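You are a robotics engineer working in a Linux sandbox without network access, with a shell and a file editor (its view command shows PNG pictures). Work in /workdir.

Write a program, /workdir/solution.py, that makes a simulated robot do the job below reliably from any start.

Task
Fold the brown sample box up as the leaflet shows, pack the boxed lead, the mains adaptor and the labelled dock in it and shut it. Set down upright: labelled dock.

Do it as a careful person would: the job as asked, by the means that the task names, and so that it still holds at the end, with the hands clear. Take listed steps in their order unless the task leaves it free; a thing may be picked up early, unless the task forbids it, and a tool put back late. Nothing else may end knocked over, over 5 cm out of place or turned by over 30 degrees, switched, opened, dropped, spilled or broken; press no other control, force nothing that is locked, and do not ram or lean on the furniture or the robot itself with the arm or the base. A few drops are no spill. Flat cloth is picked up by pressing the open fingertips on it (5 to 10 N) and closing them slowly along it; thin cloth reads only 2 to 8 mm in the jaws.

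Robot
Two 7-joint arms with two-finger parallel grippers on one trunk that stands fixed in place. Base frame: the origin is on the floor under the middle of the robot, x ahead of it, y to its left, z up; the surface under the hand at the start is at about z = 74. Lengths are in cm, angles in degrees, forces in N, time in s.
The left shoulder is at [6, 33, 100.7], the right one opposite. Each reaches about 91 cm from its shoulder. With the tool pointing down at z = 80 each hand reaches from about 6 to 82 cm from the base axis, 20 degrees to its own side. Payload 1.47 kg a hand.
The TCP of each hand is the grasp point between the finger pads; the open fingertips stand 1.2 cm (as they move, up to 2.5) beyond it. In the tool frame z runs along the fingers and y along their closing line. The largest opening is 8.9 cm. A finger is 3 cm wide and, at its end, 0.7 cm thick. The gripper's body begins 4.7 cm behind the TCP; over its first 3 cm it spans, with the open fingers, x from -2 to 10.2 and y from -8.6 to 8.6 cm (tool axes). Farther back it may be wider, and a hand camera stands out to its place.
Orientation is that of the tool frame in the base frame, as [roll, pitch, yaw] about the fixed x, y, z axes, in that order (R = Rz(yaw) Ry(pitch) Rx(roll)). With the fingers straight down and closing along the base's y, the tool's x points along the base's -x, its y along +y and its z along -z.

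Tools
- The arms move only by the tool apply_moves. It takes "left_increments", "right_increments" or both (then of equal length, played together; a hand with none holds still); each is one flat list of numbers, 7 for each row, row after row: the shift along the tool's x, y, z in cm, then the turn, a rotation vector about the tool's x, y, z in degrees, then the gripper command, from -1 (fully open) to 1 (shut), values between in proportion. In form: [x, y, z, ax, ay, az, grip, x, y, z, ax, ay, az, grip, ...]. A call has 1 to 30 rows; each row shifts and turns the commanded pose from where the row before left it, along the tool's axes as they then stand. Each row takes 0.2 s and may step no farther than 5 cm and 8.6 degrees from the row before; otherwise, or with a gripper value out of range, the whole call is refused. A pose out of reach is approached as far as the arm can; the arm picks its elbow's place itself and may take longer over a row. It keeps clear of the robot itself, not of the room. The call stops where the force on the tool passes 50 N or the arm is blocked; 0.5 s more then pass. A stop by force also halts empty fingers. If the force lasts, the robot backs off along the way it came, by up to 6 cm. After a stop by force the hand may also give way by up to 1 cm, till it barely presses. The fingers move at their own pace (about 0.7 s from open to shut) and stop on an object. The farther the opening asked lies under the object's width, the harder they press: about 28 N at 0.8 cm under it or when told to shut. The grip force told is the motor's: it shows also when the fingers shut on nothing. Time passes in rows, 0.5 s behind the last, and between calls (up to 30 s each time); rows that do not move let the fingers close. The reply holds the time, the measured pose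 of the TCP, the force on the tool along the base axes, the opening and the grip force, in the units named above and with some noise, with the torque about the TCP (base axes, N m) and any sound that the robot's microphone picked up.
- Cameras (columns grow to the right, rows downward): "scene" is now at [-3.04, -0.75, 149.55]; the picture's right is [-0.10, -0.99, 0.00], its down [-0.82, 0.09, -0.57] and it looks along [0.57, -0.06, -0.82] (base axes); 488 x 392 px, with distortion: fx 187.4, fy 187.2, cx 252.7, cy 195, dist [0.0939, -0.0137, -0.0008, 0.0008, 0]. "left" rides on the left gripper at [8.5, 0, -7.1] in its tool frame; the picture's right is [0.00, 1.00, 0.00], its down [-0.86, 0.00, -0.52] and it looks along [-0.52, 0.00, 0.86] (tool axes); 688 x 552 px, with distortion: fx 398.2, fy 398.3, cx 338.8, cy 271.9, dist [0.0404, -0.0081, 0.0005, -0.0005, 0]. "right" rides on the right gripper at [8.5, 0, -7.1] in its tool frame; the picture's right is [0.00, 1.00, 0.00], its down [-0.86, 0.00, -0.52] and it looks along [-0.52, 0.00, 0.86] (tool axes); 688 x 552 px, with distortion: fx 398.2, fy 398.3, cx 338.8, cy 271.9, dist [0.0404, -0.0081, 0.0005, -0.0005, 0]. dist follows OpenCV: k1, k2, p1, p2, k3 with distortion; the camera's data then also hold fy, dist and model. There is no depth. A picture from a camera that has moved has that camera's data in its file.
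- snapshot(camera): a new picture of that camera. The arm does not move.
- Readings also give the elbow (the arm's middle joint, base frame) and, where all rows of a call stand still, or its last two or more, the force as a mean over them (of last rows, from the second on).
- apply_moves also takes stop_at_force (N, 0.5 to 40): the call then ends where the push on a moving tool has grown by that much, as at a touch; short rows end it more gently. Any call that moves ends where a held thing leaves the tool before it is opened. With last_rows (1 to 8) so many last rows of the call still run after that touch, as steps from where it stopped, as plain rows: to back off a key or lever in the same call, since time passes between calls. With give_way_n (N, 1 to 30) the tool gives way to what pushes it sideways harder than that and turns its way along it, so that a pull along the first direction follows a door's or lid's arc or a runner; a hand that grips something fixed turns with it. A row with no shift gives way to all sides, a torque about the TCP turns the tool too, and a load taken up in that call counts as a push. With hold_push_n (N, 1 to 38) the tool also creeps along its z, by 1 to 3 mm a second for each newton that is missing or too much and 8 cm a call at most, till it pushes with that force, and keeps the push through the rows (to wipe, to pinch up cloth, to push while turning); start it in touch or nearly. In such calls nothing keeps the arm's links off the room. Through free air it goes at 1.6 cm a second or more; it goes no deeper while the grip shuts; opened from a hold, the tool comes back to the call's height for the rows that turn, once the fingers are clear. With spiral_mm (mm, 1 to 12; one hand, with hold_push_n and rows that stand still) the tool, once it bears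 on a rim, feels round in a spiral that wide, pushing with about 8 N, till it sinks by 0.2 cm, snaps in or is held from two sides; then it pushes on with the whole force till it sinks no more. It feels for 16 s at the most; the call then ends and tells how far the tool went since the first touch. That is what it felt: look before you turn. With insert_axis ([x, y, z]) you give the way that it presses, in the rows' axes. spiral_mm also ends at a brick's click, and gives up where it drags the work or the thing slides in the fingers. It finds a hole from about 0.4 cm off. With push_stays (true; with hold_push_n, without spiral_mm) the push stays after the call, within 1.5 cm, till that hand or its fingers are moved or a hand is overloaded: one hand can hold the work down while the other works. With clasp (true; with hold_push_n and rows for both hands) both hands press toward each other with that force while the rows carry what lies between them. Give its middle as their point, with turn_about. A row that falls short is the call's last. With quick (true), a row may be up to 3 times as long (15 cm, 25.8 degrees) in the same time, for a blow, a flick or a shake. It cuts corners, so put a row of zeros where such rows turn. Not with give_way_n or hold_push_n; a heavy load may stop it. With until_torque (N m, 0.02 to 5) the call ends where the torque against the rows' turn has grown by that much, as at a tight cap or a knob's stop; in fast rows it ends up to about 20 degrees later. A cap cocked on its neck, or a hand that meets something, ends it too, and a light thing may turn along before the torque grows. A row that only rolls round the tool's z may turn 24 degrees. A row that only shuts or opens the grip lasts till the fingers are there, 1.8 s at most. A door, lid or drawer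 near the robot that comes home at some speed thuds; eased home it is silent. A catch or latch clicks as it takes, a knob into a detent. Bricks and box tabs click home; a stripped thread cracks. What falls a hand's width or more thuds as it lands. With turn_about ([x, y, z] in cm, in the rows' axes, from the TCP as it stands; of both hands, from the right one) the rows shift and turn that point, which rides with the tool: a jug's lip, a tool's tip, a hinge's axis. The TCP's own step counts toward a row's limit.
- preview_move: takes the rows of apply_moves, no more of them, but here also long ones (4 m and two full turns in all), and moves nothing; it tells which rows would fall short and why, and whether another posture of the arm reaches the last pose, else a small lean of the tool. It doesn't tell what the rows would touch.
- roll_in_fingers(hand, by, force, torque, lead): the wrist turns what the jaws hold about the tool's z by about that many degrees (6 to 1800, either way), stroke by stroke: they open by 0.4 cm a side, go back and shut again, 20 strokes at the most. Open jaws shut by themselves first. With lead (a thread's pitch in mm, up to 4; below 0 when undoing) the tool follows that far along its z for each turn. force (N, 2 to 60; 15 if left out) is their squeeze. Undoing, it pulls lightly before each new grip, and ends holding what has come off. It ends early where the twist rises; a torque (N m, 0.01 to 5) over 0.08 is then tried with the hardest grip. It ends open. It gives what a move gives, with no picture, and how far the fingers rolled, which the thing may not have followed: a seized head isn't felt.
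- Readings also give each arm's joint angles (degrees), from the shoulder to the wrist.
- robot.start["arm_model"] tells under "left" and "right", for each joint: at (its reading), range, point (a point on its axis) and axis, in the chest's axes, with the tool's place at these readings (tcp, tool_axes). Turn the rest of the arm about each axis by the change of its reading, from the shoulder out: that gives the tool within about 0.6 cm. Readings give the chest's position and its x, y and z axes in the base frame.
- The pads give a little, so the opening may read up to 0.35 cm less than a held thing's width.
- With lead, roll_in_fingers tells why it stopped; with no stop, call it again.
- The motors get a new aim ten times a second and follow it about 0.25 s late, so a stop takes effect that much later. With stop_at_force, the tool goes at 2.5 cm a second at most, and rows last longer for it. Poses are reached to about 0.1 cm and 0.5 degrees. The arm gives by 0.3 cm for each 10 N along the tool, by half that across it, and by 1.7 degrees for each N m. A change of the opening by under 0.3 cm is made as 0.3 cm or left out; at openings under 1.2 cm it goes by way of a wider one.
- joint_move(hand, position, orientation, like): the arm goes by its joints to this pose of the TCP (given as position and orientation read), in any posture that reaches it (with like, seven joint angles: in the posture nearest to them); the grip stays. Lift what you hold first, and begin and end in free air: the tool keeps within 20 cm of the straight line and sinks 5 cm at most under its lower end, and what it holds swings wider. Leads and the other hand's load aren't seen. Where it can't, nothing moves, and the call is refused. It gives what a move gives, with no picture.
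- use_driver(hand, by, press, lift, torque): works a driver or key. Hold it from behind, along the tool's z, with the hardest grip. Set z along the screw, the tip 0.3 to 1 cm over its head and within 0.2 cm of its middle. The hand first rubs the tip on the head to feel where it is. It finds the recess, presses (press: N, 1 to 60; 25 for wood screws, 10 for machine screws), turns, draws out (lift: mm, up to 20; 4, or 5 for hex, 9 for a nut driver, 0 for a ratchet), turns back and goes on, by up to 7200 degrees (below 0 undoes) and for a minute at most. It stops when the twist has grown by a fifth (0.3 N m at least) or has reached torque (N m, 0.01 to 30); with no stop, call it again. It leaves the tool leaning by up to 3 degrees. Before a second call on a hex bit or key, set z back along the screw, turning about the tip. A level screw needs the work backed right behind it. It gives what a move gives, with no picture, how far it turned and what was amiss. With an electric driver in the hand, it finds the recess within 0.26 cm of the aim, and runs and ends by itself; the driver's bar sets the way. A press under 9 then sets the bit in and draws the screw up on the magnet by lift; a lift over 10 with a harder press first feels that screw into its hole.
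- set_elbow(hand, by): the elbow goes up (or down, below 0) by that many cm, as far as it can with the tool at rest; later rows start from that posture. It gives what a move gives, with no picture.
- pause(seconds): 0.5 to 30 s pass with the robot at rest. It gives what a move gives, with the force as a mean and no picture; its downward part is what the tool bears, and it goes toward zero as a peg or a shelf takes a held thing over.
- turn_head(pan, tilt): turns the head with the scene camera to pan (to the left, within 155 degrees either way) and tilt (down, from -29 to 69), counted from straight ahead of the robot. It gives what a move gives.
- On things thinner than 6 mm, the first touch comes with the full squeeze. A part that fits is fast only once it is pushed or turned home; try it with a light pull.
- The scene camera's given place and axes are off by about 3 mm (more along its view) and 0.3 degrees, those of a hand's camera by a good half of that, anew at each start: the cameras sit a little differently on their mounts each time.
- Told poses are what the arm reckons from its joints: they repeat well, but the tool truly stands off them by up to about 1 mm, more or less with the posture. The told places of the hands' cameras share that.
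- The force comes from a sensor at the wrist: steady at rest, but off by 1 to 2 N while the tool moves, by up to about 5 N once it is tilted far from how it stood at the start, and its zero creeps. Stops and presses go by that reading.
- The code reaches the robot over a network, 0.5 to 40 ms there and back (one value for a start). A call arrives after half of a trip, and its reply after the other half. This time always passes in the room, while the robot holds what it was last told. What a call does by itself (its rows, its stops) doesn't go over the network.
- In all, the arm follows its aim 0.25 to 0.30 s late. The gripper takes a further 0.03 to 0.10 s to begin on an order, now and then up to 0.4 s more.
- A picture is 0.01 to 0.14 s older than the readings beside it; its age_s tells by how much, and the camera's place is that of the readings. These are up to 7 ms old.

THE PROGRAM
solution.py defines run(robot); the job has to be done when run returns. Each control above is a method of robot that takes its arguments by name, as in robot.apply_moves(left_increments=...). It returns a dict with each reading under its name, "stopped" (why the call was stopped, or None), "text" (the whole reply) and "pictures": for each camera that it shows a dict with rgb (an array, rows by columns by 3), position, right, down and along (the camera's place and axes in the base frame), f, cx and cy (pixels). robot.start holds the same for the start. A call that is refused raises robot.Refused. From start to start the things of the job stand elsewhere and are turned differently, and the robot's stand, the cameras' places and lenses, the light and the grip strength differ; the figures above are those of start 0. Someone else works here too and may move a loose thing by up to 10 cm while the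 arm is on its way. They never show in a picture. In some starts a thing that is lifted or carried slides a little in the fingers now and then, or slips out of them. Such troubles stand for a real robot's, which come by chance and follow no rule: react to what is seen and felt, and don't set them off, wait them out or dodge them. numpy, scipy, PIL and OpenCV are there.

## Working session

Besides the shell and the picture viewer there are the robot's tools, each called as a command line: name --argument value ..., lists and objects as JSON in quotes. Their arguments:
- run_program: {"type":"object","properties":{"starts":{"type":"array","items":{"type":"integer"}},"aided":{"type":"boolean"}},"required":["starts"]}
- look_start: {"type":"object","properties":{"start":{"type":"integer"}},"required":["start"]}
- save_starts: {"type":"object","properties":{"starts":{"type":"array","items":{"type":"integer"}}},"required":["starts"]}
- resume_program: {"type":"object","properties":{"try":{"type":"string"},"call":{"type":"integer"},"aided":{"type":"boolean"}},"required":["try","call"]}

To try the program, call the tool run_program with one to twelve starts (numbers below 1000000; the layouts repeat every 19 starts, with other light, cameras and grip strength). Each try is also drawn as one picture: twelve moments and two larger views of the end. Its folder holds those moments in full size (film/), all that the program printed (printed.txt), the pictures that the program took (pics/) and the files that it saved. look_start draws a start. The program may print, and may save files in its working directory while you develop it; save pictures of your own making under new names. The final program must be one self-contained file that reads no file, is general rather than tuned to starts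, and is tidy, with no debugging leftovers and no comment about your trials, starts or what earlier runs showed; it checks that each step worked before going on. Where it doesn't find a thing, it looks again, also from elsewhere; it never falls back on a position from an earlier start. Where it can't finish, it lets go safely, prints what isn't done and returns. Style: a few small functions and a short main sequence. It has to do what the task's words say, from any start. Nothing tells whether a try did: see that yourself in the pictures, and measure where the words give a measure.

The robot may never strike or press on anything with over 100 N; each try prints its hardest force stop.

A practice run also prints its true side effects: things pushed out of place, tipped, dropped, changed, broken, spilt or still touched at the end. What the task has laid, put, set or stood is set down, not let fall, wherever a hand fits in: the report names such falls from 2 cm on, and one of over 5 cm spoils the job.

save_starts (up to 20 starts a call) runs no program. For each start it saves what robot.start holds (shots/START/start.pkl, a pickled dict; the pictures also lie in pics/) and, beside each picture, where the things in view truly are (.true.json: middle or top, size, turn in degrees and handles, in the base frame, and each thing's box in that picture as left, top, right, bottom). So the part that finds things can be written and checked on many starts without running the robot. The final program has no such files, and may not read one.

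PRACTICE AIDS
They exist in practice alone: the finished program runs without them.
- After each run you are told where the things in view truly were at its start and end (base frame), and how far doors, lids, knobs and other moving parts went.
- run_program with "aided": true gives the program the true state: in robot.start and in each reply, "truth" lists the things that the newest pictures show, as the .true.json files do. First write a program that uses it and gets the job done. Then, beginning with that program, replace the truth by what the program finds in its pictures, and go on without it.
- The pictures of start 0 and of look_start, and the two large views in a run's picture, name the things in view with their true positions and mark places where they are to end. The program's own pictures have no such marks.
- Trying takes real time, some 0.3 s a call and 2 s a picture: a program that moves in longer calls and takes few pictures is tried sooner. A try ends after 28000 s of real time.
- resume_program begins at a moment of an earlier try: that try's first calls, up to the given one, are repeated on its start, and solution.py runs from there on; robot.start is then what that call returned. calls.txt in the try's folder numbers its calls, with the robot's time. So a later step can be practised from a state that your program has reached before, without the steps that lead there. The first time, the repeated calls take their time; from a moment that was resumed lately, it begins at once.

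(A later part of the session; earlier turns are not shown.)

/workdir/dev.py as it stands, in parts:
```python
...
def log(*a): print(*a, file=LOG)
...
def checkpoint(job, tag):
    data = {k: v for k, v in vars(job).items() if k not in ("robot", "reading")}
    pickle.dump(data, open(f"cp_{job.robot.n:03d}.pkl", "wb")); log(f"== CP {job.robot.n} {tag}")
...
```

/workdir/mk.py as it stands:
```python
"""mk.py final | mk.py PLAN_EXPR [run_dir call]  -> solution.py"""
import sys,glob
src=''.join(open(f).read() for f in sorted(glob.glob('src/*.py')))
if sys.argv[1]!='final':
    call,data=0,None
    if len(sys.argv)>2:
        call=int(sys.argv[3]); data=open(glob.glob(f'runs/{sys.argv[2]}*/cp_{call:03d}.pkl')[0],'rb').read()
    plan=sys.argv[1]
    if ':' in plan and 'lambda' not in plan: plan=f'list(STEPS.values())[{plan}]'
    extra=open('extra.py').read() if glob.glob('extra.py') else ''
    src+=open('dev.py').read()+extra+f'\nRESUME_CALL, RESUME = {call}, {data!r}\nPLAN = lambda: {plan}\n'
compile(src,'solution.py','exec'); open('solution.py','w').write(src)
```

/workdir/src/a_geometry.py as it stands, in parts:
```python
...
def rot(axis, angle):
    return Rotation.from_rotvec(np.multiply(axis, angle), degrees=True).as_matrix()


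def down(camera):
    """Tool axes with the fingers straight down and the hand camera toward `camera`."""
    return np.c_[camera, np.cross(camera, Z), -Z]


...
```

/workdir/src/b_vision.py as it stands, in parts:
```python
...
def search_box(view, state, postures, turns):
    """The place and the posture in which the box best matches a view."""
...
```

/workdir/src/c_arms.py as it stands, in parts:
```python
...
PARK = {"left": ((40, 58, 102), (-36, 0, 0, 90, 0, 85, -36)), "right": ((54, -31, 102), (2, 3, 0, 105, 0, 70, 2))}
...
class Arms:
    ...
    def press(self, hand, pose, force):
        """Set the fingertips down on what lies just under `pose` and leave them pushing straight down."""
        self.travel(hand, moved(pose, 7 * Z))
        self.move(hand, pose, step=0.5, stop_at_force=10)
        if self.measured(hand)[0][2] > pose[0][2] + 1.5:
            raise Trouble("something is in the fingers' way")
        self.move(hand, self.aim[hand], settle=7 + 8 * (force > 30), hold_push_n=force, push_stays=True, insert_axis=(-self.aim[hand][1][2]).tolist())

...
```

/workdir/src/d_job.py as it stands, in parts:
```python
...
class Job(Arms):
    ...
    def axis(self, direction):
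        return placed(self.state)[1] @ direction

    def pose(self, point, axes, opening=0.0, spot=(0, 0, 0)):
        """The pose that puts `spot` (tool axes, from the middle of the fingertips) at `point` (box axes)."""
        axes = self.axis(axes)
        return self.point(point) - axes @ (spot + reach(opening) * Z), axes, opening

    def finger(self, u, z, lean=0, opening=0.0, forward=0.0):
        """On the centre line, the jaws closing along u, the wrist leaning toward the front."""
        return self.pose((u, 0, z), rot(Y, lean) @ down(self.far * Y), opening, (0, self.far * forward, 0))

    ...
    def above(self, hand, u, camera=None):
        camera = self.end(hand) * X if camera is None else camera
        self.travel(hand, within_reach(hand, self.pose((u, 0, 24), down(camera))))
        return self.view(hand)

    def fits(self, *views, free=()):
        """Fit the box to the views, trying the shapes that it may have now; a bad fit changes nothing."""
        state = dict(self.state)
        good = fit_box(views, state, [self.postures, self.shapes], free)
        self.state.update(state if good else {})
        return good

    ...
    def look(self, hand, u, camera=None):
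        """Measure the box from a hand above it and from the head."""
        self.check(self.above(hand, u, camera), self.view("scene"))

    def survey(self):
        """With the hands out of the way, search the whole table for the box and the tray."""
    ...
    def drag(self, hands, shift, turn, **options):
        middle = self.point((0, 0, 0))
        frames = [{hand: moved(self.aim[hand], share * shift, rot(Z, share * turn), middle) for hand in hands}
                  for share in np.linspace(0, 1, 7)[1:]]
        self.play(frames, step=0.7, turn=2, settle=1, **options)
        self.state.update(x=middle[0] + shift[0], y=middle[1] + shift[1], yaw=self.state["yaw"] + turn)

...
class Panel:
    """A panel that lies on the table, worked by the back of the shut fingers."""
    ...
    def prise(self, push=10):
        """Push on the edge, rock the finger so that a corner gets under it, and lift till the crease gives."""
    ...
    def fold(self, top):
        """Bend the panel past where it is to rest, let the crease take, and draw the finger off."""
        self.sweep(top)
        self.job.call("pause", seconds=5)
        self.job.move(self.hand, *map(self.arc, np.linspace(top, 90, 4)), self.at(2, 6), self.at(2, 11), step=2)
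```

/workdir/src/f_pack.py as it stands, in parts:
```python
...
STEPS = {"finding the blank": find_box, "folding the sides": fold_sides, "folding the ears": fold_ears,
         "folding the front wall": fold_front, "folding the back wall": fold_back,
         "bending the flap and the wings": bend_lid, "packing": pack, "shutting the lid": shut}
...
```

run_program --starts '[6,25,9,28,22,26,30,33]' --aided true

```text
start 6: the program ran to its end; ended at 49 s after 21 calls; force stops 0; side effects: sample box back is still touched; picture: runs/059_start6/film.png
truly, at the start (base frame, cm): brown sample box middle [48.8, 29.3, 74.2], turned -31.0 degrees; boxed lead middle [55.9, -33.7, 75.4], turned -156.0 degrees; brown sample box inside top [48.9, 29.4, 74.3], turned -31.0 degrees; mains adaptor middle [52.8, -26.1, 75.7], turned -161.0 degrees; labelled dock middle [49.5, -18.2, 76.8], turned -154.0 degrees; yellow tray middle [52.8, -26.1, 74.6], turned -158.0 degrees; brown sample box front wall middle [42.7, 19.2, 74.2], turned to 0.0 degrees (shut 90.0, open 0.0); brown sample box wall top middle [40.8, 16.2, 74.2], turned to -0.0 degrees (shut 90.0, open 0.0); brown sample box inner wall middle [39.1, 13.3, 74.2], turned to -0.0 degrees (shut 90.0, open 0.0); brown sample box left front ear middle [30.8, 27.1, 74.2], turned to 0.0 degrees (shut 90.0, open 0.0); brown sample box right front ear middle [55.2, 12.2, 74.2], turned to 0.0 degrees (shut 90.0, open 0.0); brown sample box left side middle [36.6, 36.7, 74.2], turned to 0.0 degrees (shut 90.0, open 0.0); brown sample box right side middle [61.0, 21.8, 74.2], turned to -0.0 degrees (shut 90.0, open 0.0); brown sample box back wall middle [55.0, 39.4, 74.2], turned to 0.6 degrees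 (shut 90.0, open 0.0); polishing cloth middle [74.4, -37.8, 76.2], its own corners [[74.2, -35.4, 74.3], [64.8, -38.6, 74.1], [76.6, -34.5, 79.1], [85.9, -39.0, 74.1]], 19% lying open; brown sample box left back ear middle [42.5, 46.3, 74.2], turned to 0.0 degrees (shut 90.0, open 0.0)
truly, at the end (base frame, cm): brown sample box middle [46.9, 25.9, 74.1], turned -31.0 degrees; boxed lead middle [55.9, -33.7, 75.4], turned -156.0 degrees; labelled dock middle [49.5, -18.2, 76.8], turned -154.0 degrees; brown sample box back wall middle [53.0, 36.1, 74.1], turned to -0.0 degrees (shut 90.0, open 0.0); brown sample box lid middle [58.9, 45.7, 74.3], turned to 1.2 degrees (shut 90.0, open 0.0); brown sample box left back ear middle [40.5, 43.0, 74.2], turned to 0.0 degrees (shut 90.0, open 0.0); brown sample box right back ear middle [65.0, 28.2, 74.2], turned to 0.0 degrees (shut 90.0, open 0.0); brown sample box left side middle [34.6, 33.3, 74.2], turned to 0.0 degrees (shut 90.0, open 0.0); brown sample box right side middle [59.1, 18.5, 74.2], turned to 0.0 degrees (shut 90.0, open 0.0); brown sample box left lid wing middle [47.8, 52.9, 74.3], turned to -0.0 degrees (shut 90.0, open 0.0); brown sample box right lid wing middle [70.3, 39.2, 74.3], turned to -0.0 degrees (shut 90.0, open 0.0); brown sample box front wall middle [40.8, 15.8, 74.2], turned to 0.0 degrees (shut 90.0, open 0.0); brown sample box lid flap middle [64.5, 55.0, 74.5], turned to -0.6 degrees (shut 90.0, open 0.0); brown sample box wall top middle [39.0, 12.8, 74.2], turned to 0.2 degrees (shut 90.0, open 0.0); brown sample box left front ear middle [28.8, 23.7, 74.2], turned to 0.0 degrees (shut 90.0, open 0.0); brown sample box right front ear middle [53.3, 8.9, 74.2], turned to 0.0 degrees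 (shut 90.0, open 0.0)
truly, parts that move: brown sample box front wall turns from 90 (shut) to 0 (open) degrees: 0 at the start, 0 to 0 on the way, 0 at the end; brown sample box wall top turns from 90 (shut) to 0 (open) degrees: -0 at the start, -0 to 0.2 on the way, 0.2 at the end; brown sample box inner wall turns from 90 (shut) to 0 (open) degrees: -0 at the start, -0 to -0 on the way, -0 at the end; brown sample box left front ear turns from 90 (shut) to 0 (open) degrees: 0 at the start, 0 to 0.1 on the way, 0 at the end; brown sample box right front ear turns from 90 (shut) to 0 (open) degrees: 0 at the start, 0 to 0 on the way, 0 at the end; brown sample box left side turns from 90 (shut) to 0 (open) degrees: 0 at the start, 0 to 0 on the way, 0 at the end; brown sample box right side turns from 90 (shut) to 0 (open) degrees: -0 at the start, -0 to -0 on the way, 0 at the end; brown sample box back wall turns from 90 (shut) to 0 (open) degrees: 0.6 at the start, -0 to 0.6 on the way, -0 at the end
TROUBLE the box is not where it was
t=49 calls=21 (43.5,20.7,-121.6) err(-3.4,-5.2,-0.6) tilt 0/0

start 25: the program ran to its end; ended at 49 s after 21 calls; force stops 0; side effects: sample box back is still touched; picture: runs/059_start25/film.png
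truly, at the start (base frame, cm): brown sample box middle [48.8, 29.2, 74.2], turned -31.0 degrees; boxed lead middle [55.9, -33.7, 75.4], turned -156.0 degrees; brown sample box inside top [48.9, 29.4, 74.3], turned -31.0 degrees; mains adaptor middle [52.8, -26.1, 75.7], turned -161.0 degrees; labelled dock middle [49.5, -18.3, 76.8], turned -154.0 degrees; yellow tray middle [52.8, -26.1, 74.6], turned -158.0 degrees; brown sample box wall top middle [40.8, 16.2, 74.2], turned to -0.0 degrees (shut 90.0, open 0.0); brown sample box front wall middle [42.7, 19.2, 74.2], turned to 0.0 degrees (shut 90.0, open 0.0); brown sample box inner wall middle [39.1, 13.3, 74.2], turned to -0.0 degrees (shut 90.0, open 0.0); brown sample box right front ear middle [55.2, 12.2, 74.2], turned to 0.0 degrees (shut 90.0, open 0.0); brown sample box left front ear middle [30.8, 27.1, 74.2], turned to 0.0 degrees (shut 90.0, open 0.0); brown sample box right side middle [61.1, 21.8, 74.2], turned to -0.0 degrees (shut 90.0, open 0.0); brown sample box left side middle [36.6, 36.7, 74.2], turned to 0.0 degrees (shut 90.0, open 0.0); polishing cloth middle [74.4, -37.8, 76.2], its own corners [[74.2, -35.5, 74.3], [64.8, -38.6, 74.1], [76.6, -34.5, 79.1], [85.9, -39.0, 74.1]], 19% lying open; brown sample box back wall middle [55.0, 39.3, 74.2], turned to 0.6 degrees (shut 90.0, open 0.0); brown sample box right back ear middle [66.9, 31.4, 74.2], turned to 0.0 degrees (shut 90.0, open 0.0)
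truly, at the end (base frame, cm): brown sample box middle [47.1, 26.0, 74.1], turned -31.0 degrees; boxed lead middle [55.9, -33.7, 75.4], turned -156.0 degrees; mains adaptor middle [52.8, -26.1, 75.7], turned -161.0 degrees; labelled dock middle [49.5, -18.3, 76.8], turned -154.0 degrees; brown sample box back wall middle [53.2, 36.1, 74.1], turned to -0.0 degrees (shut 90.0, open 0.0); brown sample box lid middle [59.0, 45.8, 74.4], turned to 1.5 degrees (shut 90.0, open 0.0); brown sample box left back ear middle [40.7, 43.0, 74.2], turned to 0.1 degrees (shut 90.0, open 0.0); brown sample box right back ear middle [65.2, 28.3, 74.2], turned to 0.1 degrees (shut 90.0, open 0.0); brown sample box left side middle [34.9, 33.3, 74.2], turned to 0.0 degrees (shut 90.0, open 0.0); brown sample box right side middle [59.4, 18.6, 74.2], turned to 0.0 degrees (shut 90.0, open 0.0); brown sample box left lid wing middle [47.9, 52.9, 74.4], turned to -0.0 degrees (shut 90.0, open 0.0); brown sample box right lid wing middle [70.5, 39.4, 74.4], turned to -0.0 degrees (shut 90.0, open 0.0); brown sample box front wall middle [41.1, 15.8, 74.2], turned to -0.0 degrees (shut 90.0, open 0.0); brown sample box lid flap middle [64.6, 55.1, 74.6], turned to -1.4 degrees (shut 90.0, open 0.0); brown sample box wall top middle [39.3, 12.9, 74.2], turned to 0.1 degrees (shut 90.0, open 0.0); brown sample box left front ear middle [29.1, 23.7, 74.2], turned to 0.0 degrees (shut 90.0, open 0.0)
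truly, parts that move: brown sample box wall top turns from 90 (shut) to 0 (open) degrees: -0 at the start, -0 to 0.2 on the way, 0.1 at the end; brown sample box front wall turns from 90 (shut) to 0 (open) degrees: 0 at the start, 0 to 0 on the way, -0 at the end; brown sample box inner wall turns from 90 (shut) to 0 (open) degrees: -0 at the start, -0 to -0 on the way, -0 at the end; brown sample box right front ear turns from 90 (shut) to 0 (open) degrees: 0 at the start, 0 to 0.1 on the way, 0.1 at the end; brown sample box left front ear turns from 90 (shut) to 0 (open) degrees: 0 at the start, 0 to 0.1 on the way, 0 at the end; brown sample box right side turns from 90 (shut) to 0 (open) degrees: -0 at the start, -0 to -0 on the way, 0 at the end; brown sample box left side turns from 90 (shut) to 0 (open) degrees: 0 at the start, 0 to 0 on the way, 0 at the end; brown sample box back wall turns from 90 (shut) to 0 (open) degrees: 0.6 at the start, -0.1 to 0.6 on the way, -0 at the end
TROUBLE the box is not where it was
t=49 calls=21 (43.3,20.9,-121.3) err(-3.8,-5.1,-0.3) tilt 0/0

start 9: the program ran to its end; ended at 28 s after 12 calls; force stops 1, the hardest at 50 N; side effects: sample box front is still touched; sample box lid is still touched; picture: runs/059_start9/film.png
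truly, at the start (base frame, cm): brown sample box middle [50.9, 33.8, 74.3], turned -13.0 degrees; boxed lead middle [42.1, -24.4, 75.4], turned -124.0 degrees; brown sample box inside top [50.9, 33.9, 74.4], turned -13.0 degrees; mains adaptor middle [35.5, -19.5, 75.7], turned -129.0 degrees; labelled dock middle [28.6, -14.6, 76.8], turned -122.0 degrees; brown sample box left front ear middle [34.5, 25.9, 74.2], turned to 0.1 degrees (shut 90.0, open 0.0); brown sample box front wall middle [48.3, 22.2, 74.3], turned to 0.1 degrees (shut 90.0, open 0.0); brown sample box wall top middle [47.5, 18.8, 74.3], turned to -0.0 degrees (shut 90.0, open 0.0); brown sample box inner wall middle [46.8, 15.5, 74.3], turned to -0.0 degrees (shut 90.0, open 0.0); brown sample box left side middle [36.9, 36.9, 74.2], turned to 1.1 degrees (shut 90.0, open 0.0); yellow tray middle [35.5, -19.5, 74.6], turned -126.0 degrees; brown sample box right front ear middle [62.4, 19.6, 74.4], turned to -0.0 degrees (shut 90.0, open 0.0); brown sample box left back ear middle [39.4, 47.9, 74.2], turned to 0.8 degrees (shut 90.0, open 0.0); brown sample box right side middle [64.8, 30.6, 74.4], turned to -0.1 degrees (shut 90.0, open 0.0); brown sample box back wall middle [53.5, 45.3, 74.3], turned to 0.8 degrees (shut 90.0, open 0.0); box leaflet middle [79.5, 22.5, 87.3], turned -94.0 degrees
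truly, at the end (base frame, cm): brown sample box middle [51.2, 31.7, 74.3], turned -15.0 degrees; boxed lead middle [42.1, -24.4, 75.4], turned -124.0 degrees; brown sample box inside top [51.2, 31.9, 74.4], turned -15.0 degrees; mains adaptor middle [35.5, -19.5, 75.7], turned -129.0 degrees; labelled dock middle [28.6, -14.6, 76.8], turned -122.0 degrees; brown sample box front wall middle [48.1, 20.3, 74.3], turned to -0.0 degrees (shut 90.0, open 0.0); brown sample box wall top middle [47.1, 16.9, 74.3], turned to 0.5 degrees (shut 90.0, open 0.0); brown sample box lid middle [57.3, 54.0, 74.4], turned to 0.3 degrees (shut 90.0, open 0.0); brown sample box inner wall middle [46.2, 13.6, 74.3], turned to -0.0 degrees (shut 90.0, open 0.0); brown sample box lid flap middle [60.1, 64.5, 74.5], turned to -0.5 degrees (shut 90.0, open 0.0); brown sample box left lid wing middle [44.7, 57.9, 74.3], turned to -0.0 degrees (shut 90.0, open 0.0); brown sample box left front ear middle [34.4, 24.6, 74.2], turned to 0.6 degrees (shut 90.0, open 0.0); brown sample box back wall middle [54.3, 43.1, 74.3], turned to 0.4 degrees (shut 90.0, open 0.0); brown sample box right front ear middle [62.0, 17.1, 74.4], turned to 0.6 degrees (shut 90.0, open 0.0); brown sample box right lid wing middle [70.1, 50.9, 74.5], turned to -0.2 degrees (shut 90.0, open 0.0); grey t-shirt middle [73.5, 60.2, 78.3], its own corners (two of the hem, then the upper outer ends) [[75.3, 49.8, 74.2], [71.4, 61.4, 74.2], [86.4, 54.1, 75.3], [68.2, 52.0, 74.1]], the middle of its top edge [75.9, 72.6, 74.4], 13% lying open
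truly, parts that move: brown sample box left front ear turns from 90 (shut) to 0 (open) degrees: 0.1 at the start, 0.1 to 0.6 on the way, 0.6 at the end; brown sample box front wall turns from 90 (shut) to 0 (open) degrees: 0.1 at the start, -0 to 0.3 on the way, -0 at the end; brown sample box wall top turns from 90 (shut) to 0 (open) degrees: -0 at the start, -0 to 0.5 on the way, 0.5 at the end; brown sample box inner wall turns from 90 (shut) to 0 (open) degrees: -0 at the start, -0 to -0 on the way, -0 at the end; brown sample box left side turns from 90 (shut) to 0 (open) degrees: 1.1 at the start, 1.1 to 1.1 on the way, 1.1 at the end; brown sample box right front ear turns from 90 (shut) to 0 (open) degrees: -0 at the start, -0 to 0.7 on the way, 0.6 at the end; brown sample box left back ear turns from 90 (shut) to 0 (open) degrees: 0.8 at the start, 0.8 to 0.8 on the way, 0.8 at the end; brown sample box right side turns from 90 (shut) to 0 (open) degrees: -0.1 at the start, -0.1 to 0 on the way, 0 at the end
TROUBLE stopped in row 7 (right hand): the force on the tool passed its limit at 50 N (the readings are from after the stop); the commanded pose is now the measured one
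t=28 calls=12 (50.4,34.3,-102.5) err(-0.8,2.6,2.5) tilt 0/1

start 28: the program ran to its end; ended at 39 s after 16 calls; force stops 1, the hardest at 50 N; side effects: sample box is still touched; sample box lid is still touched; picture: runs/059_start28/film.png
truly, at the start (base frame, cm): brown sample box middle [50.9, 33.8, 74.3], turned -13.0 degrees; boxed lead middle [42.1, -24.4, 75.4], turned -124.0 degrees; brown sample box inside top [50.9, 33.9, 74.4], turned -13.0 degrees; mains adaptor middle [35.5, -19.5, 75.7], turned -129.0 degrees; labelled dock middle [28.6, -14.6, 76.8], turned -122.0 degrees; brown sample box front wall middle [48.3, 22.2, 74.3], turned to 0.1 degrees (shut 90.0, open 0.0); brown sample box wall top middle [47.5, 18.8, 74.3], turned to -0.0 degrees (shut 90.0, open 0.0); brown sample box left front ear middle [34.5, 25.9, 74.2], turned to 0.1 degrees (shut 90.0, open 0.0); brown sample box left side middle [36.9, 36.9, 74.2], turned to 1.1 degrees (shut 90.0, open 0.0); brown sample box inner wall middle [46.8, 15.5, 74.3], turned to -0.0 degrees (shut 90.0, open 0.0); yellow tray middle [35.5, -19.5, 74.6], turned -126.0 degrees; brown sample box back wall middle [53.5, 45.3, 74.3], turned to 0.8 degrees (shut 90.0, open 0.0); brown sample box right front ear middle [62.4, 19.6, 74.4], turned to -0.0 degrees (shut 90.0, open 0.0); brown sample box right side middle [64.8, 30.6, 74.4], turned to -0.1 degrees (shut 90.0, open 0.0); brown sample box left back ear middle [39.4, 47.9, 74.2], turned to 0.8 degrees (shut 90.0, open 0.0); brown sample box right back ear middle [67.3, 41.6, 74.4], turned to -0.0 degrees (shut 90.0, open 0.0)
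truly, at the end (base frame, cm): brown sample box middle [50.8, 27.6, 74.3], turned -16.0 degrees; brown sample box inside top [50.8, 27.8, 74.5], turned -16.0 degrees; mains adaptor middle [35.5, -19.5, 75.7], turned -129.0 degrees; labelled dock middle [28.6, -14.6, 76.8], turned -122.0 degrees; brown sample box lid middle [57.1, 49.9, 74.3], turned to -0.0 degrees (shut 90.0, open 0.0); brown sample box back wall middle [54.0, 39.0, 74.3], turned to 0.0 degrees (shut 90.0, open 0.0); brown sample box lid flap middle [60.1, 60.3, 74.3], turned to 0.6 degrees (shut 90.0, open 0.0); brown sample box left lid wing middle [44.6, 53.9, 74.2], turned to 0.9 degrees (shut 90.0, open 0.0); brown sample box left back ear middle [40.1, 42.4, 74.2], turned to 0.9 degrees (shut 90.0, open 0.0); brown sample box left side middle [37.0, 31.6, 74.2], turned to 1.2 degrees (shut 90.0, open 0.0); brown sample box right lid wing middle [69.9, 46.6, 74.5], turned to -0.4 degrees (shut 90.0, open 0.0); brown sample box right back ear middle [67.6, 34.5, 74.5], turned to -0.0 degrees (shut 90.0, open 0.0); brown sample box right side middle [64.5, 23.7, 74.5], turned to 0.0 degrees (shut 90.0, open 0.0); grey t-shirt middle [72.9, 57.5, 78.0], its own corners (two of the hem, then the upper outer ends) [[75.4, 45.9, 74.4], [71.7, 58.1, 74.2], [87.2, 54.7, 75.3], [67.9, 47.8, 74.1]], the middle of its top edge [73.7, 71.0, 74.4], 13% lying open; brown sample box front wall middle [47.5, 16.3, 74.3], turned to 0.0 degrees (shut 90.0, open 0.0); brown sample box left front ear middle [33.9, 20.8, 74.2], turned to 0.3 degrees (shut 90.0, open 0.0)
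truly, parts that move: brown sample box front wall turns from 90 (shut) to 0 (open) degrees: 0.1 at the start, -0 to 0.2 on the way, 0 at the end; brown sample box wall top turns from 90 (shut) to 0 (open) degrees: -0 at the start, -0 to 0.6 on the way, 0.6 at the end; brown sample box left front ear turns from 90 (shut) to 0 (open) degrees: 0.1 at the start, 0.1 to 0.4 on the way, 0.3 at the end; brown sample box left side turns from 90 (shut) to 0 (open) degrees: 1.1 at the start, 0.8 to 1.2 on the way, 1.2 at the end; brown sample box inner wall turns from 90 (shut) to 0 (open) degrees: -0 at the start, -0 to -0 on the way, -0 at the end; brown sample box back wall turns from 90 (shut) to 0 (open) degrees: 0.8 at the start, 0 to 1.2 on the way, 0 at the end; brown sample box right front ear turns from 90 (shut) to 0 (open) degrees: -0 at the start, -0 to 0.4 on the way, 0.3 at the end; brown sample box right side turns from 90 (shut) to 0 (open) degrees: -0.1 at the start, -0.1 to 0.2 on the way, 0 at the end
TROUBLE stopped in row 2 (left hand): the force on the tool passed its limit at 50 N (the readings are from after the stop); the commanded pose is now the measured one
t=39 calls=16 (48.6,27.1,-102.6) err(-2.2,-0.5,3.4) tilt 0/1

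start 22: the program ran to its end; ended at 1098 s after 482 calls; force stops 0; side effects: none; picture: runs/059_start22/film.png
truly, at the start (base frame, cm): brown sample box middle [47.6, 16.8, 74.1], turned -151.0 degrees; boxed lead middle [41.6, -42.2, 75.4], turned 121.0 degrees; brown sample box inside top [47.7, 16.7, 74.3], turned -151.0 degrees; mains adaptor middle [48.8, -38.3, 75.7], turned 116.0 degrees; labelled dock middle [56.3, -34.2, 76.8], turned 123.0 degrees; yellow tray middle [48.8, -38.3, 74.6], turned 119.0 degrees; brown sample box right back ear middle [40.5, 0.0, 74.1], turned to 0.0 degrees (shut 90.0, open 0.0); brown sample box right side middle [35.0, 9.9, 74.1], turned to 0.0 degrees (shut 90.0, open 0.0); brown sample box back wall middle [53.3, 6.5, 74.1], turned to -0.0 degrees (shut 90.0, open 0.0); brown sample box right lid wing middle [47.5, -10.1, 74.1], turned to 0.0 degrees (shut 90.0, open 0.0); brown sample box right front ear middle [29.6, 19.8, 74.1], turned to -0.0 degrees (shut 90.0, open 0.0); brown sample box lid flap middle [64.0, -12.9, 74.1], turned to -0.0 degrees (shut 90.0, open 0.0); brown sample box lid middle [58.8, -3.4, 74.1], turned to 0.0 degrees (shut 90.0, open 0.0); brown sample box front wall middle [41.8, 27.2, 74.1], turned to -0.0 degrees (shut 90.0, open 0.0); brown sample box wall top middle [40.1, 30.2, 74.1], turned to -0.0 degrees (shut 90.0, open 0.0); brown sample box left back ear middle [65.5, 13.9, 74.1], turned to 0.0 degrees (shut 90.0, open 0.0)
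truly, at the end (base frame, cm): yellow tray middle [48.8, -38.3, 74.6], turned 119.0 degrees; brown sample box wall top middle [43.2, 29.6, 80.4], turned to 94.8 degrees (shut 90.0, open 0.0); brown sample box front wall middle [43.2, 29.9, 77.3], turned to 89.6 degrees (shut 90.0, open 0.0); brown sample box inner wall middle [43.2, 29.3, 77.3], turned to 85.5 degrees (shut 90.0, open 0.0); brown sample box lid flap middle [43.2, 28.8, 77.3], turned to 85.4 degrees (shut 90.0, open 0.0); polishing cloth middle [84.4, -47.8, 76.2], its own corners [[84.2, -45.4, 74.3], [74.8, -48.6, 74.1], [86.6, -44.5, 79.1], [95.9, -49.0, 74.1]], 19% lying open; brown sample box lid middle [43.1, 20.5, 80.2], turned to 93.4 degrees (shut 90.0, open 0.0); brown sample box right lid wing middle [32.4, 21.0, 77.8], turned to 90.0 degrees (shut 90.0, open 0.0); brown sample box right side middle [31.9, 21.4, 77.3], turned to 89.8 degrees (shut 90.0, open 0.0)
truly, parts that move: brown sample box right back ear turns from 90 (shut) to 0 (open) degrees: 0 at the start, -50 to 143.1 on the way, 89.6 at the end; brown sample box right side turns from 90 (shut) to 0 (open) degrees: 0 at the start, 0 to 152.6 on the way, 89.8 at the end; brown sample box back wall turns from 90 (shut) to 0 (open) degrees: -0 at the start, -0.9 to 90.4 on the way, 88.1 at the end; brown sample box right lid wing turns from 90 (shut) to 0 (open) degrees: 0 at the start, 0 to 153.3 on the way, 90 at the end; brown sample box right front ear turns from 90 (shut) to 0 (open) degrees: -0 at the start, -50.1 to 142.8 on the way, 89.6 at the end; brown sample box lid flap turns from 90 (shut) to 0 (open) degrees: -0 at the start, -0 to 113 on the way, 85.4 at the end; brown sample box lid turns from 90 (shut) to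 0 (open) degrees: 0 at the start, -2 to 93.4 on the way, 93.4 at the end; brown sample box front wall turns from 90 (shut) to 0 (open) degrees: -0 at the start, -0.7 to 90.6 on the way, 89.6 at the end
DONE
t=1096 calls=482 (42.8,21.5,89.1) err(-0.3,0.3,0.1) tilt 0/0 fr=91/90 to=90/95 in=90/86 ba=90/88 li=91/93 fl=87/85 s+=91/90 w+=91/90 e++=86/90 e-+=86/90 s-=89/90 w-=92/92 e+-=86/90 e--=87/90

start 26: the program ran to its end; ended at 1038 s after 462 calls; force stops 0; side effects: none; picture: runs/059_start26/film.png
truly, at the start (base frame, cm): brown sample box middle [53.5, 25.0, 74.1], turned 178.0 degrees; boxed lead middle [59.9, -33.2, 75.4], turned -141.0 degrees; brown sample box inside top [53.4, 24.8, 74.3], turned 178.0 degrees; mains adaptor middle [55.0, -26.6, 75.7], turned -146.0 degrees; labelled dock middle [49.9, -19.8, 76.8], turned -139.0 degrees; brown sample box back wall middle [53.1, 13.2, 74.1], turned to -0.0 degrees (shut 90.0, open 0.0); brown sample box right back ear middle [38.8, 14.1, 74.1], turned to 0.0 degrees (shut 90.0, open 0.0); brown sample box right side middle [39.1, 25.4, 74.1], turned to 0.0 degrees (shut 90.0, open 0.0); brown sample box lid middle [52.8, 1.9, 74.1], turned to 0.0 degrees (shut 90.0, open 0.0); brown sample box front wall middle [53.8, 36.8, 74.1], turned to -0.0 degrees (shut 90.0, open 0.0); brown sample box right lid wing middle [39.7, 1.8, 74.1], turned to 0.0 degrees (shut 90.0, open 0.0); brown sample box right front ear middle [39.5, 36.6, 74.1], turned to -0.0 degrees (shut 90.0, open 0.0); brown sample box left back ear middle [67.4, 13.3, 74.1], turned to 0.0 degrees (shut 90.0, open 0.0); brown sample box left side middle [67.8, 24.6, 74.1], turned to 0.0 degrees (shut 90.0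, open 0.0); brown sample box wall top middle [53.9, 40.3, 74.1], turned to -0.0 degrees (shut 90.0, open 0.0); brown sample box lid flap middle [52.5, -9.0, 74.1], turned to -0.0 degrees (shut 90.0, open 0.0)
truly, at the end (base frame, cm): yellow tray middle [54.9, -26.6, 74.6], turned -143.0 degrees; brown sample box wall top middle [43.4, 29.7, 80.4], turned to 94.6 degrees (shut 90.0, open 0.0); brown sample box front wall middle [43.4, 30.0, 77.3], turned to 89.6 degrees (shut 90.0, open 0.0); brown sample box inner wall middle [43.4, 29.4, 77.3], turned to 85.7 degrees (shut 90.0, open 0.0); brown sample box lid flap middle [43.4, 28.9, 77.2], turned to 84.9 degrees (shut 90.0, open 0.0); polishing cloth middle [84.4, -37.8, 76.2], its own corners [[84.2, -35.5, 74.3], [74.8, -38.6, 74.1], [86.6, -34.5, 79.1], [95.9, -39.1, 74.1]], 19% lying open; brown sample box lid middle [43.2, 20.6, 80.2], turned to 93.9 degrees (shut 90.0, open 0.0); brown sample box right side middle [32.1, 21.5, 77.3], turned to 89.8 degrees (shut 90.0, open 0.0); brown sample box right lid wing middle [32.6, 21.1, 77.7], turned to 90.4 degrees (shut 90.0, open 0.0)
truly, parts that move: brown sample box back wall turns from 90 (shut) to 0 (open) degrees: -0 at the start, -0.9 to 90.5 on the way, 88.1 at the end; brown sample box right back ear turns from 90 (shut) to 0 (open) degrees: 0 at the start, -50.8 to 144.1 on the way, 89.5 at the end; brown sample box right side turns from 90 (shut) to 0 (open) degrees: 0 at the start, 0 to 152.8 on the way, 89.8 at the end; brown sample box lid turns from 90 (shut) to 0 (open) degrees: 0 at the start, -1.3 to 93.9 on the way, 93.9 at the end; brown sample box front wall turns from 90 (shut) to 0 (open) degrees: -0 at the start, -0.1 to 90.6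 on the way, 89.6 at the end; brown sample box right lid wing turns from 90 (shut) to 0 (open) degrees: 0 at the start, 0 to 153.8 on the way, 90.4 at the end; brown sample box right front ear turns from 90 (shut) to 0 (open) degrees: -0 at the start, -50.9 to 144.5 on the way, 89.6 at the end; brown sample box left back ear turns from 90 (shut) to 0 (open) degrees: 0 at the start, -29.9 to 144.7 on the way, 89.5 at the end
DONE
t=1037 calls=462 (42.5,21.6,89.1) err(-0.7,0.2,0.1) tilt 0/0 fr=86/90 to=90/95 in=90/86 ba=90/88 li=91/94 fl=87/85 s+=91/90 w+=91/90 e++=86/90 e-+=86/90 s-=88/90 w-=92/92 e+-=86/90 e--=87/90

start 30: the program ran to its end; ended at 1213 s after 544 calls; force stops 0; side effects: none; picture: runs/059_start30/film.png
truly, at the start (base frame, cm): brown sample box middle [59.5, 28.0, 74.1], turned 142.0 degrees; boxed lead middle [65.7, -38.3, 75.4], turned -175.0 degrees; brown sample box inside top [59.4, 27.9, 74.3], turned 142.0 degrees; mains adaptor middle [65.3, -30.1, 75.7], turned 180.0 degrees; labelled dock middle [64.9, -21.6, 76.8], turned -173.0 degrees; brown sample box right lid wing middle [34.8, 17.4, 74.1], turned to 0.0 degrees (shut 90.0, open 0.0); brown sample box right back ear middle [41.3, 27.8, 74.1], turned to 0.0 degrees (shut 90.0, open 0.0); brown sample box back wall middle [52.3, 18.7, 74.1], turned to -0.0 degrees (shut 90.0, open 0.0); brown sample box lid middle [45.4, 9.7, 74.1], turned to -0.0 degrees (shut 90.0, open 0.0); brown sample box lid flap middle [38.8, 1.1, 74.1], turned to -0.0 degrees (shut 90.0, open 0.0); brown sample box right side middle [48.2, 36.8, 74.1], turned to 0.0 degrees (shut 90.0, open 0.0); brown sample box left lid wing middle [55.6, 1.4, 74.1], turned to 0.0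 degrees (shut 90.0, open 0.0); brown sample box left back ear middle [64.0, 10.4, 74.1], turned to 0.0 degrees (shut 90.0, open 0.0); yellow tray middle [65.3, -30.1, 74.6], turned -177.0 degrees; brown sample box right front ear middle [55.1, 45.7, 74.1], turned to -0.0 degrees (shut 90.0, open 0.0); brown sample box left side middle [70.9, 19.3, 74.1], turned to 0.0 degrees (shut 90.0, open 0.0)
truly, at the end (base frame, cm): yellow tray middle [65.4, -30.1, 74.6], turned -178.0 degrees; brown sample box wall top middle [47.5, 26.2, 80.4], turned to 94.1 degrees (shut 90.0, open 0.0); brown sample box front wall middle [47.5, 26.6, 77.3], turned to 89.6 degrees (shut 90.0, open 0.0); brown sample box inner wall middle [47.5, 25.9, 77.3], turned to 86.3 degrees (shut 90.0, open 0.0); brown sample box lid flap middle [47.5, 25.5, 77.2], turned to 84.9 degrees (shut 90.0, open 0.0)
truly, parts that move: brown sample box right lid wing turns from 90 (shut) to 0 (open) degrees: 0 at the start, 0 to 153.2 on the way, 89.9 at the end; brown sample box right back ear turns from 90 (shut) to 0 (open) degrees: 0 at the start, -51.7 to 144.2 on the way, 89.5 at the end; brown sample box back wall turns from 90 (shut) to 0 (open) degrees: -0 at the start, -0.2 to 90.5 on the way, 88.1 at the end; brown sample box lid turns from 90 (shut) to 0 (open) degrees: -0 at the start, -1.3 to 93.8 on the way, 93.8 at the end; brown sample box lid flap turns from 90 (shut) to 0 (open) degrees: -0 at the start, -0 to 112.4 on the way, 84.9 at the end; brown sample box right side turns from 90 (shut) to 0 (open) degrees: 0 at the start, 0 to 153.1 on the way, 89.7 at the end; brown sample box left lid wing turns from 90 (shut) to 0 (open) degrees: 0 at the start, 0 to 156.6 on the way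, 92 at the end; brown sample box left back ear turns from 90 (shut) to 0 (open) degrees: 0 at the start, -27.9 to 142 on the way, 89.5 at the end
DONE
t=1212 calls=544 (47.4,18.2,89.3) err(0.0,0.3,0.3) tilt 0/0 fr=90/90 to=90/94 in=90/86 ba=90/88 li=91/94 fl=87/85 s+=88/90 w+=92/90 e++=86/90 e-+=86/90 s-=90/90 w-=93/92 e+-=86/90 e--=87/90

start 33: the program ran to its end; ended at 1071 s after 480 calls; force stops 0; side effects: none; picture: runs/059_start33/film.png
truly, at the start (base frame, cm): brown sample box middle [47.4, 26.8, 74.1], turned -149.0 degrees; boxed lead middle [56.1, -32.7, 75.4], turned -156.0 degrees; brown sample box inside top [47.5, 26.6, 74.3], turned -149.0 degrees; mains adaptor middle [53.1, -25.1, 75.7], turned -161.0 degrees; labelled dock middle [50.0, -17.2, 76.8], turned -154.0 degrees; brown sample box right back ear middle [41.0, 9.8, 74.1], turned to 0.0 degrees (shut 90.0, open 0.0); brown sample box right side middle [35.2, 19.4, 74.1], turned to 0.0 degrees (shut 90.0, open 0.0); brown sample box back wall middle [53.5, 16.6, 74.1], turned to -0.0 degrees (shut 90.0, open 0.0); brown sample box right lid wing middle [48.3, -0.1, 74.1], turned to 0.0 degrees (shut 90.0, open 0.0); brown sample box lid middle [59.4, 7.0, 74.1], turned to 0.0 degrees (shut 90.0, open 0.0); yellow tray middle [53.1, -25.1, 74.6], turned -158.0 degrees; brown sample box right front ear middle [29.4, 29.1, 74.1], turned to -0.0 degrees (shut 90.0, open 0.0); brown sample box front wall middle [41.3, 36.9, 74.1], turned to -0.0 degrees (shut 90.0, open 0.0); brown sample box left back ear middle [65.5, 24.5, 74.1], turned to 0.0 degrees (shut 90.0, open 0.0); brown sample box left side middle [59.7, 34.2, 74.1], turned to 0.0 degrees (shut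 90.0, open 0.0); brown sample box wall top middle [39.5, 39.9, 74.1], turned to -0.0 degrees (shut 90.0, open 0.0)
truly, at the end (base frame, cm): yellow tray middle [53.1, -25.1, 74.6], turned -158.0 degrees; brown sample box wall top middle [43.4, 30.7, 80.4], turned to 94.5 degrees (shut 90.0, open 0.0); brown sample box front wall middle [43.4, 31.0, 77.3], turned to 89.6 degrees (shut 90.0, open 0.0); brown sample box inner wall middle [43.4, 30.3, 77.3], turned to 85.9 degrees (shut 90.0, open 0.0); brown sample box lid flap middle [43.4, 29.9, 77.3], turned to 85.3 degrees (shut 90.0, open 0.0); polishing cloth middle [84.4, -37.8, 76.2], its own corners [[84.2, -35.4, 74.3], [74.8, -38.6, 74.1], [86.6, -34.5, 79.1], [95.9, -39.0, 74.1]], 19% lying open; brown sample box lid middle [43.3, 21.6, 80.2], turned to 93.5 degrees (shut 90.0, open 0.0); brown sample box right lid wing middle [32.6, 22.0, 77.8], turned to 91.0 degrees (shut 90.0, open 0.0); brown sample box right side middle [32.1, 22.4, 77.3], turned to 89.8 degrees (shut 90.0, open 0.0)
truly, parts that move: brown sample box right back ear turns from 90 (shut) to 0 (open) degrees: 0 at the start, -50.7 to 143.3 on the way, 89.5 at the end; brown sample box right side turns from 90 (shut) to 0 (open) degrees: 0 at the start, 0 to 152.8 on the way, 89.8 at the end; brown sample box back wall turns from 90 (shut) to 0 (open) degrees: -0 at the start, -6.6 to 90.4 on the way, 88.1 at the end; brown sample box right lid wing turns from 90 (shut) to 0 (open) degrees: 0 at the start, 0 to 154.8 on the way, 91 at the end; brown sample box lid turns from 90 (shut) to 0 (open) degrees: 0 at the start, -1.3 to 93.5 on the way, 93.5 at the end; brown sample box right front ear turns from 90 (shut) to 0 (open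) degrees: -0 at the start, -50.8 to 144.4 on the way, 89.6 at the end; brown sample box front wall turns from 90 (shut) to 0 (open) degrees: -0 at the start, -0 to 90.4 on the way, 89.6 at the end; brown sample box left back ear turns from 90 (shut) to 0 (open) degrees: 0 at the start, -27.9 to 144.5 on the way, 89.5 at the end
DONE
t=1070 calls=480 (43.2,22.5,89.9) err(-0.1,0.2,0.9) tilt 0/0 fr=89/90 to=90/94 in=90/86 ba=89/88 li=91/94 fl=87/85 s+=91/90 w+=91/91 e++=86/90 e-+=86/90 s-=90/90 w-=92/92 e+-=86/90 e--=87/90
```

```bash
cd /workdir; cat > sl.sh <<'E'
#!/bin/bash
sed -e 's/  */ /g; s/\[ /[/g; s/ \]/]/g; s/apply //; s/<shirt_test//; s/ 0\. 0\.\]/]/g; s/t-shirt/T/' runs/$1/log.txt | grep -E "^[0-9]|FIT|##" | awk -v a=$2 '{if ($1 ~ /^[0-9]+$/) cur=$1+0; if (cur>=a) print}' | cut -c1-${3:-190}
E
chmod +x sl.sh; ./sl.sh 059_start6 6; ./sl.sh 059_start28 6; ./sl.sh 059_start9 8; grep -c "Not yet" runs/059_start{22,26,30,33}/printed.txt
```

```text
6 17s press r[42.4 18.9 77.1] F[0.2 0.1 0.4] w0.0/23 
7 19s press r[42.4 19. 76.8] F[-2.7 -3.4 9.9] w0.0/22 
8 22s travel<press l[62.5 51.5 84.4] F[-0.3 0.3 0.3] w0.0/22 q[-24 35 6 88 1 62 -51] e[25.4 41.1 121.8] 
9 25s press l[62.5 51.5 77.3] F[-0.4 0.2 0.] w0.0/23 {fl=-1} 
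10 27s press l[62.6 51.5 77.] F[-4.4 -1.4 10.2] w0.0/22 {li=1} 
11 32s drag l[57.7 43.5 76.8] F[2.3 4.1 9.7] w0.0/22 r[37.6 11.2 76.8] F[2.8 5.5 12.] w0.0/22 {fl=1 box[44.8 22.6 74.2 -32. 0.] T[70.5 58.1 78.]} 
12 34s rise l[57.4 43.2 91.2] F[-0.2 -0.2 0.] w0.0/23 {fl=-0} 
13 35s shirt_test l[61.7 50. 91.1] F[0. -0.1 -0.1] w0.0/23 
14 37s rise<travel<press r[37.4 10.8 90.9] F[-0.4 -0.1 0.2] w0.0/23 {box[46.6 25.5 74.2 -31. 0.] T[71. 59.2 77.9]} 
15 40s travel<press r[51.9 34.5 83.5] F[-0.3 -0.3 0.3] w0.0/22 q[54 60 2 63 2 21 85] e[22.1 -10.2 111.] 
16 43s press r[51.9 34.4 76.6] F[-0.2 0.1 0.9] w0.0/22 
17 45s press r[52.1 34.8 76.5] F[-5. -6.7 17.3] w0.0/22 
18 49s travel<above<look l[59.2 46.2 100.4] F[-0.2 0. -0.1] w0.0/23 q[-9 15 -6 93 2 73 44] e[18.2 35.5 127.7] 
19 49s snaps left view<dev_view<above 
20 49s snaps scene view<dev_view<look 
 BADFIT 87cm 0.1s (45.0,22.9,-120.8) err(-1.9,-3.0,0.2) tilt 0/0
## TROUBLE the box is not where it was
21 49s snaps scene view<dev_view 
## t=49 calls=21 (43.5,20.7,-121.6) err(-3.4,-5.2,-0.6) tilt 0/0
6 16s press r[47.7 22.6 77.2] F[-0.4 0.6 0.] w0.0/22 
7 18s press r[47.8 22.8 76.6] F[-2.9 -3. 9.] w0.0/22 {ba=1} 
8 21s travel<press l[56. 60. 84.3] F[-0.1 0.1 -0.1] w0.0/23 q[-31 30 1 97 4 58 -45] e[22.3 42.7 123.6] 
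9 25s press l[55.9 60. 77.5] F[-0.9 0. 2.4] w0.0/23 {li=1 w+=-1 box[51.8 33.7 74.2 -16. 0.]} 
10 27s press l[55.9 60. 77.3] F[-4.7 -1.9 10.6] w0.0/22 {T[74. 61. 78.4]} 
11 30s drag l[54.5 53.2 76.9] F[0.6 6. 10.6] w0.0/22 r[46.4 16.3 76.6] F[1.1 7.5 14.4] w0.0/22 {ba=0 box[50.6 27.7 74.2 -16. 0.]} 
12 32s rise<travel<press r[46.3 15.8 90.6] F[0. 0.6 -0.2] w0.0/23 {li=-0 T[72.8 57.4 78.]} 
13 34s travel<press r[50.5 35.4 83.4] F[-1. 1.2 -0.1] w0.0/23 q[44 64 20 58 -3 28 63] e[25.3 -12. 109.3] 
14 38s press r[50.6 35.4 76.6] F[-0.7 1.6 0.7] w0.0/22 
15 39s press r[50.7 35.4 76.6] F[-1.3 0.3 2.5] w0.0/23 STOP stopped in row 2 (left hand): the force on the tool passed its limit at 50 N (the readings are from after the stop); the commanded
## TROUBLE stopped in row 2 (left hand): the force on the tool passed its limit at 50 N (the readings are from after the stop); the commanded pose is now the measured one
16 39s snaps scene view<dev_view 
## t=39 calls=16 (48.6,27.1,-102.6) err(-2.2,-0.5,3.4) tilt 0/1
8 21s travel<press l[56.2 59.9 84.4] F[0. 0. -0.3] w0.0/22 q[-31 29 2 97 4 57 -45] e[22.3 42.6 123.7] 
9 24s press l[56.2 59.9 77.4] F[-0.2 0. 1.7] w0.0/22 {ba=1 w+=-1 box[51.6 33.8 74.2 -15. 0.] T[73.8 61.1 78.4]} 
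10 27s press l[56.2 59.9 77.2] F[-4.1 -1.9 10.1] w0.0/21 
11 28s drag l[55.8 57.6 77.] F[-0.1 -0.2 0.7] w0.0/22 r[47.4 20.4 76.8] F[-0.1 -0.7 1.3] w0.0/22 {w+=-0 box[51.2 31.7 74.3 -15. 1.] T[73.5 60.2 78.3]} STOP stopped in row 7 (right hand): the
## TROUBLE stopped in row 7 (right hand): the force on the tool passed its limit at 50 N (the readings are from after the stop); the commanded pose is now the measured one
12 28s snaps scene view<dev_view 
## t=28 calls=12 (50.4,34.3,-102.5) err(-0.8,2.6,2.5) tilt 0/1
runs/059_start22/printed.txt:0
runs/059_start26/printed.txt:0
runs/059_start30/printed.txt:0
runs/059_start33/printed.txt:0
```

```bash
cd /workdir; cat > extra.py <<'E'

def shirt_test(job):
    n = int(os.getcwd().split("start")[-1])
    job.survey()
    job.press("right", job.finger(12, 0.6, 6), 12)
    job.press("left", job.pose((-24, -12.5, 0.6), down(-X)), 12)
    job.drag(PARK, job.axis(X) * 10, 0, hold_push_n=20, push_stays=True)
    view = job.view("scene")
    job.state = search_box(view, job.state, [], range(-10, 11, 5)); job.fits(view)
    job.press("right", job.pose((-18, 2, 0.6), rot(Y, 38) @ down(Y)), 28)
    checkpoint(job, "pinned")
    job.look("left", -30, -X)
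    panel = Panel(job, "left", (-31.26, {6: -7, 25: -7.9, 44: -7}[n]), -X, 5.44)
    if n == 44:
        panel.axes = down(-Y); panel.back = -0.6 * np.sign(panel.axes[:, 1] @ -X) * Y
    panel.prise()
    job.view("left")
    checkpoint(job, "prised")
    panel.fold(115)
    job.above("left", -36, -X)
    checkpoint(job, "folded")
    job.drag(["right"], 6 * job.axis(X), 0, hold_push_n=30)
    job.view("left")

def plan():
    n = int(os.getcwd().split("start")[-1])
    return [shirt_test] if n % 19 in (6, 9) else list(STEPS.values())
E
python3 mk.py 'plan()'
```

```text
(no output)
```

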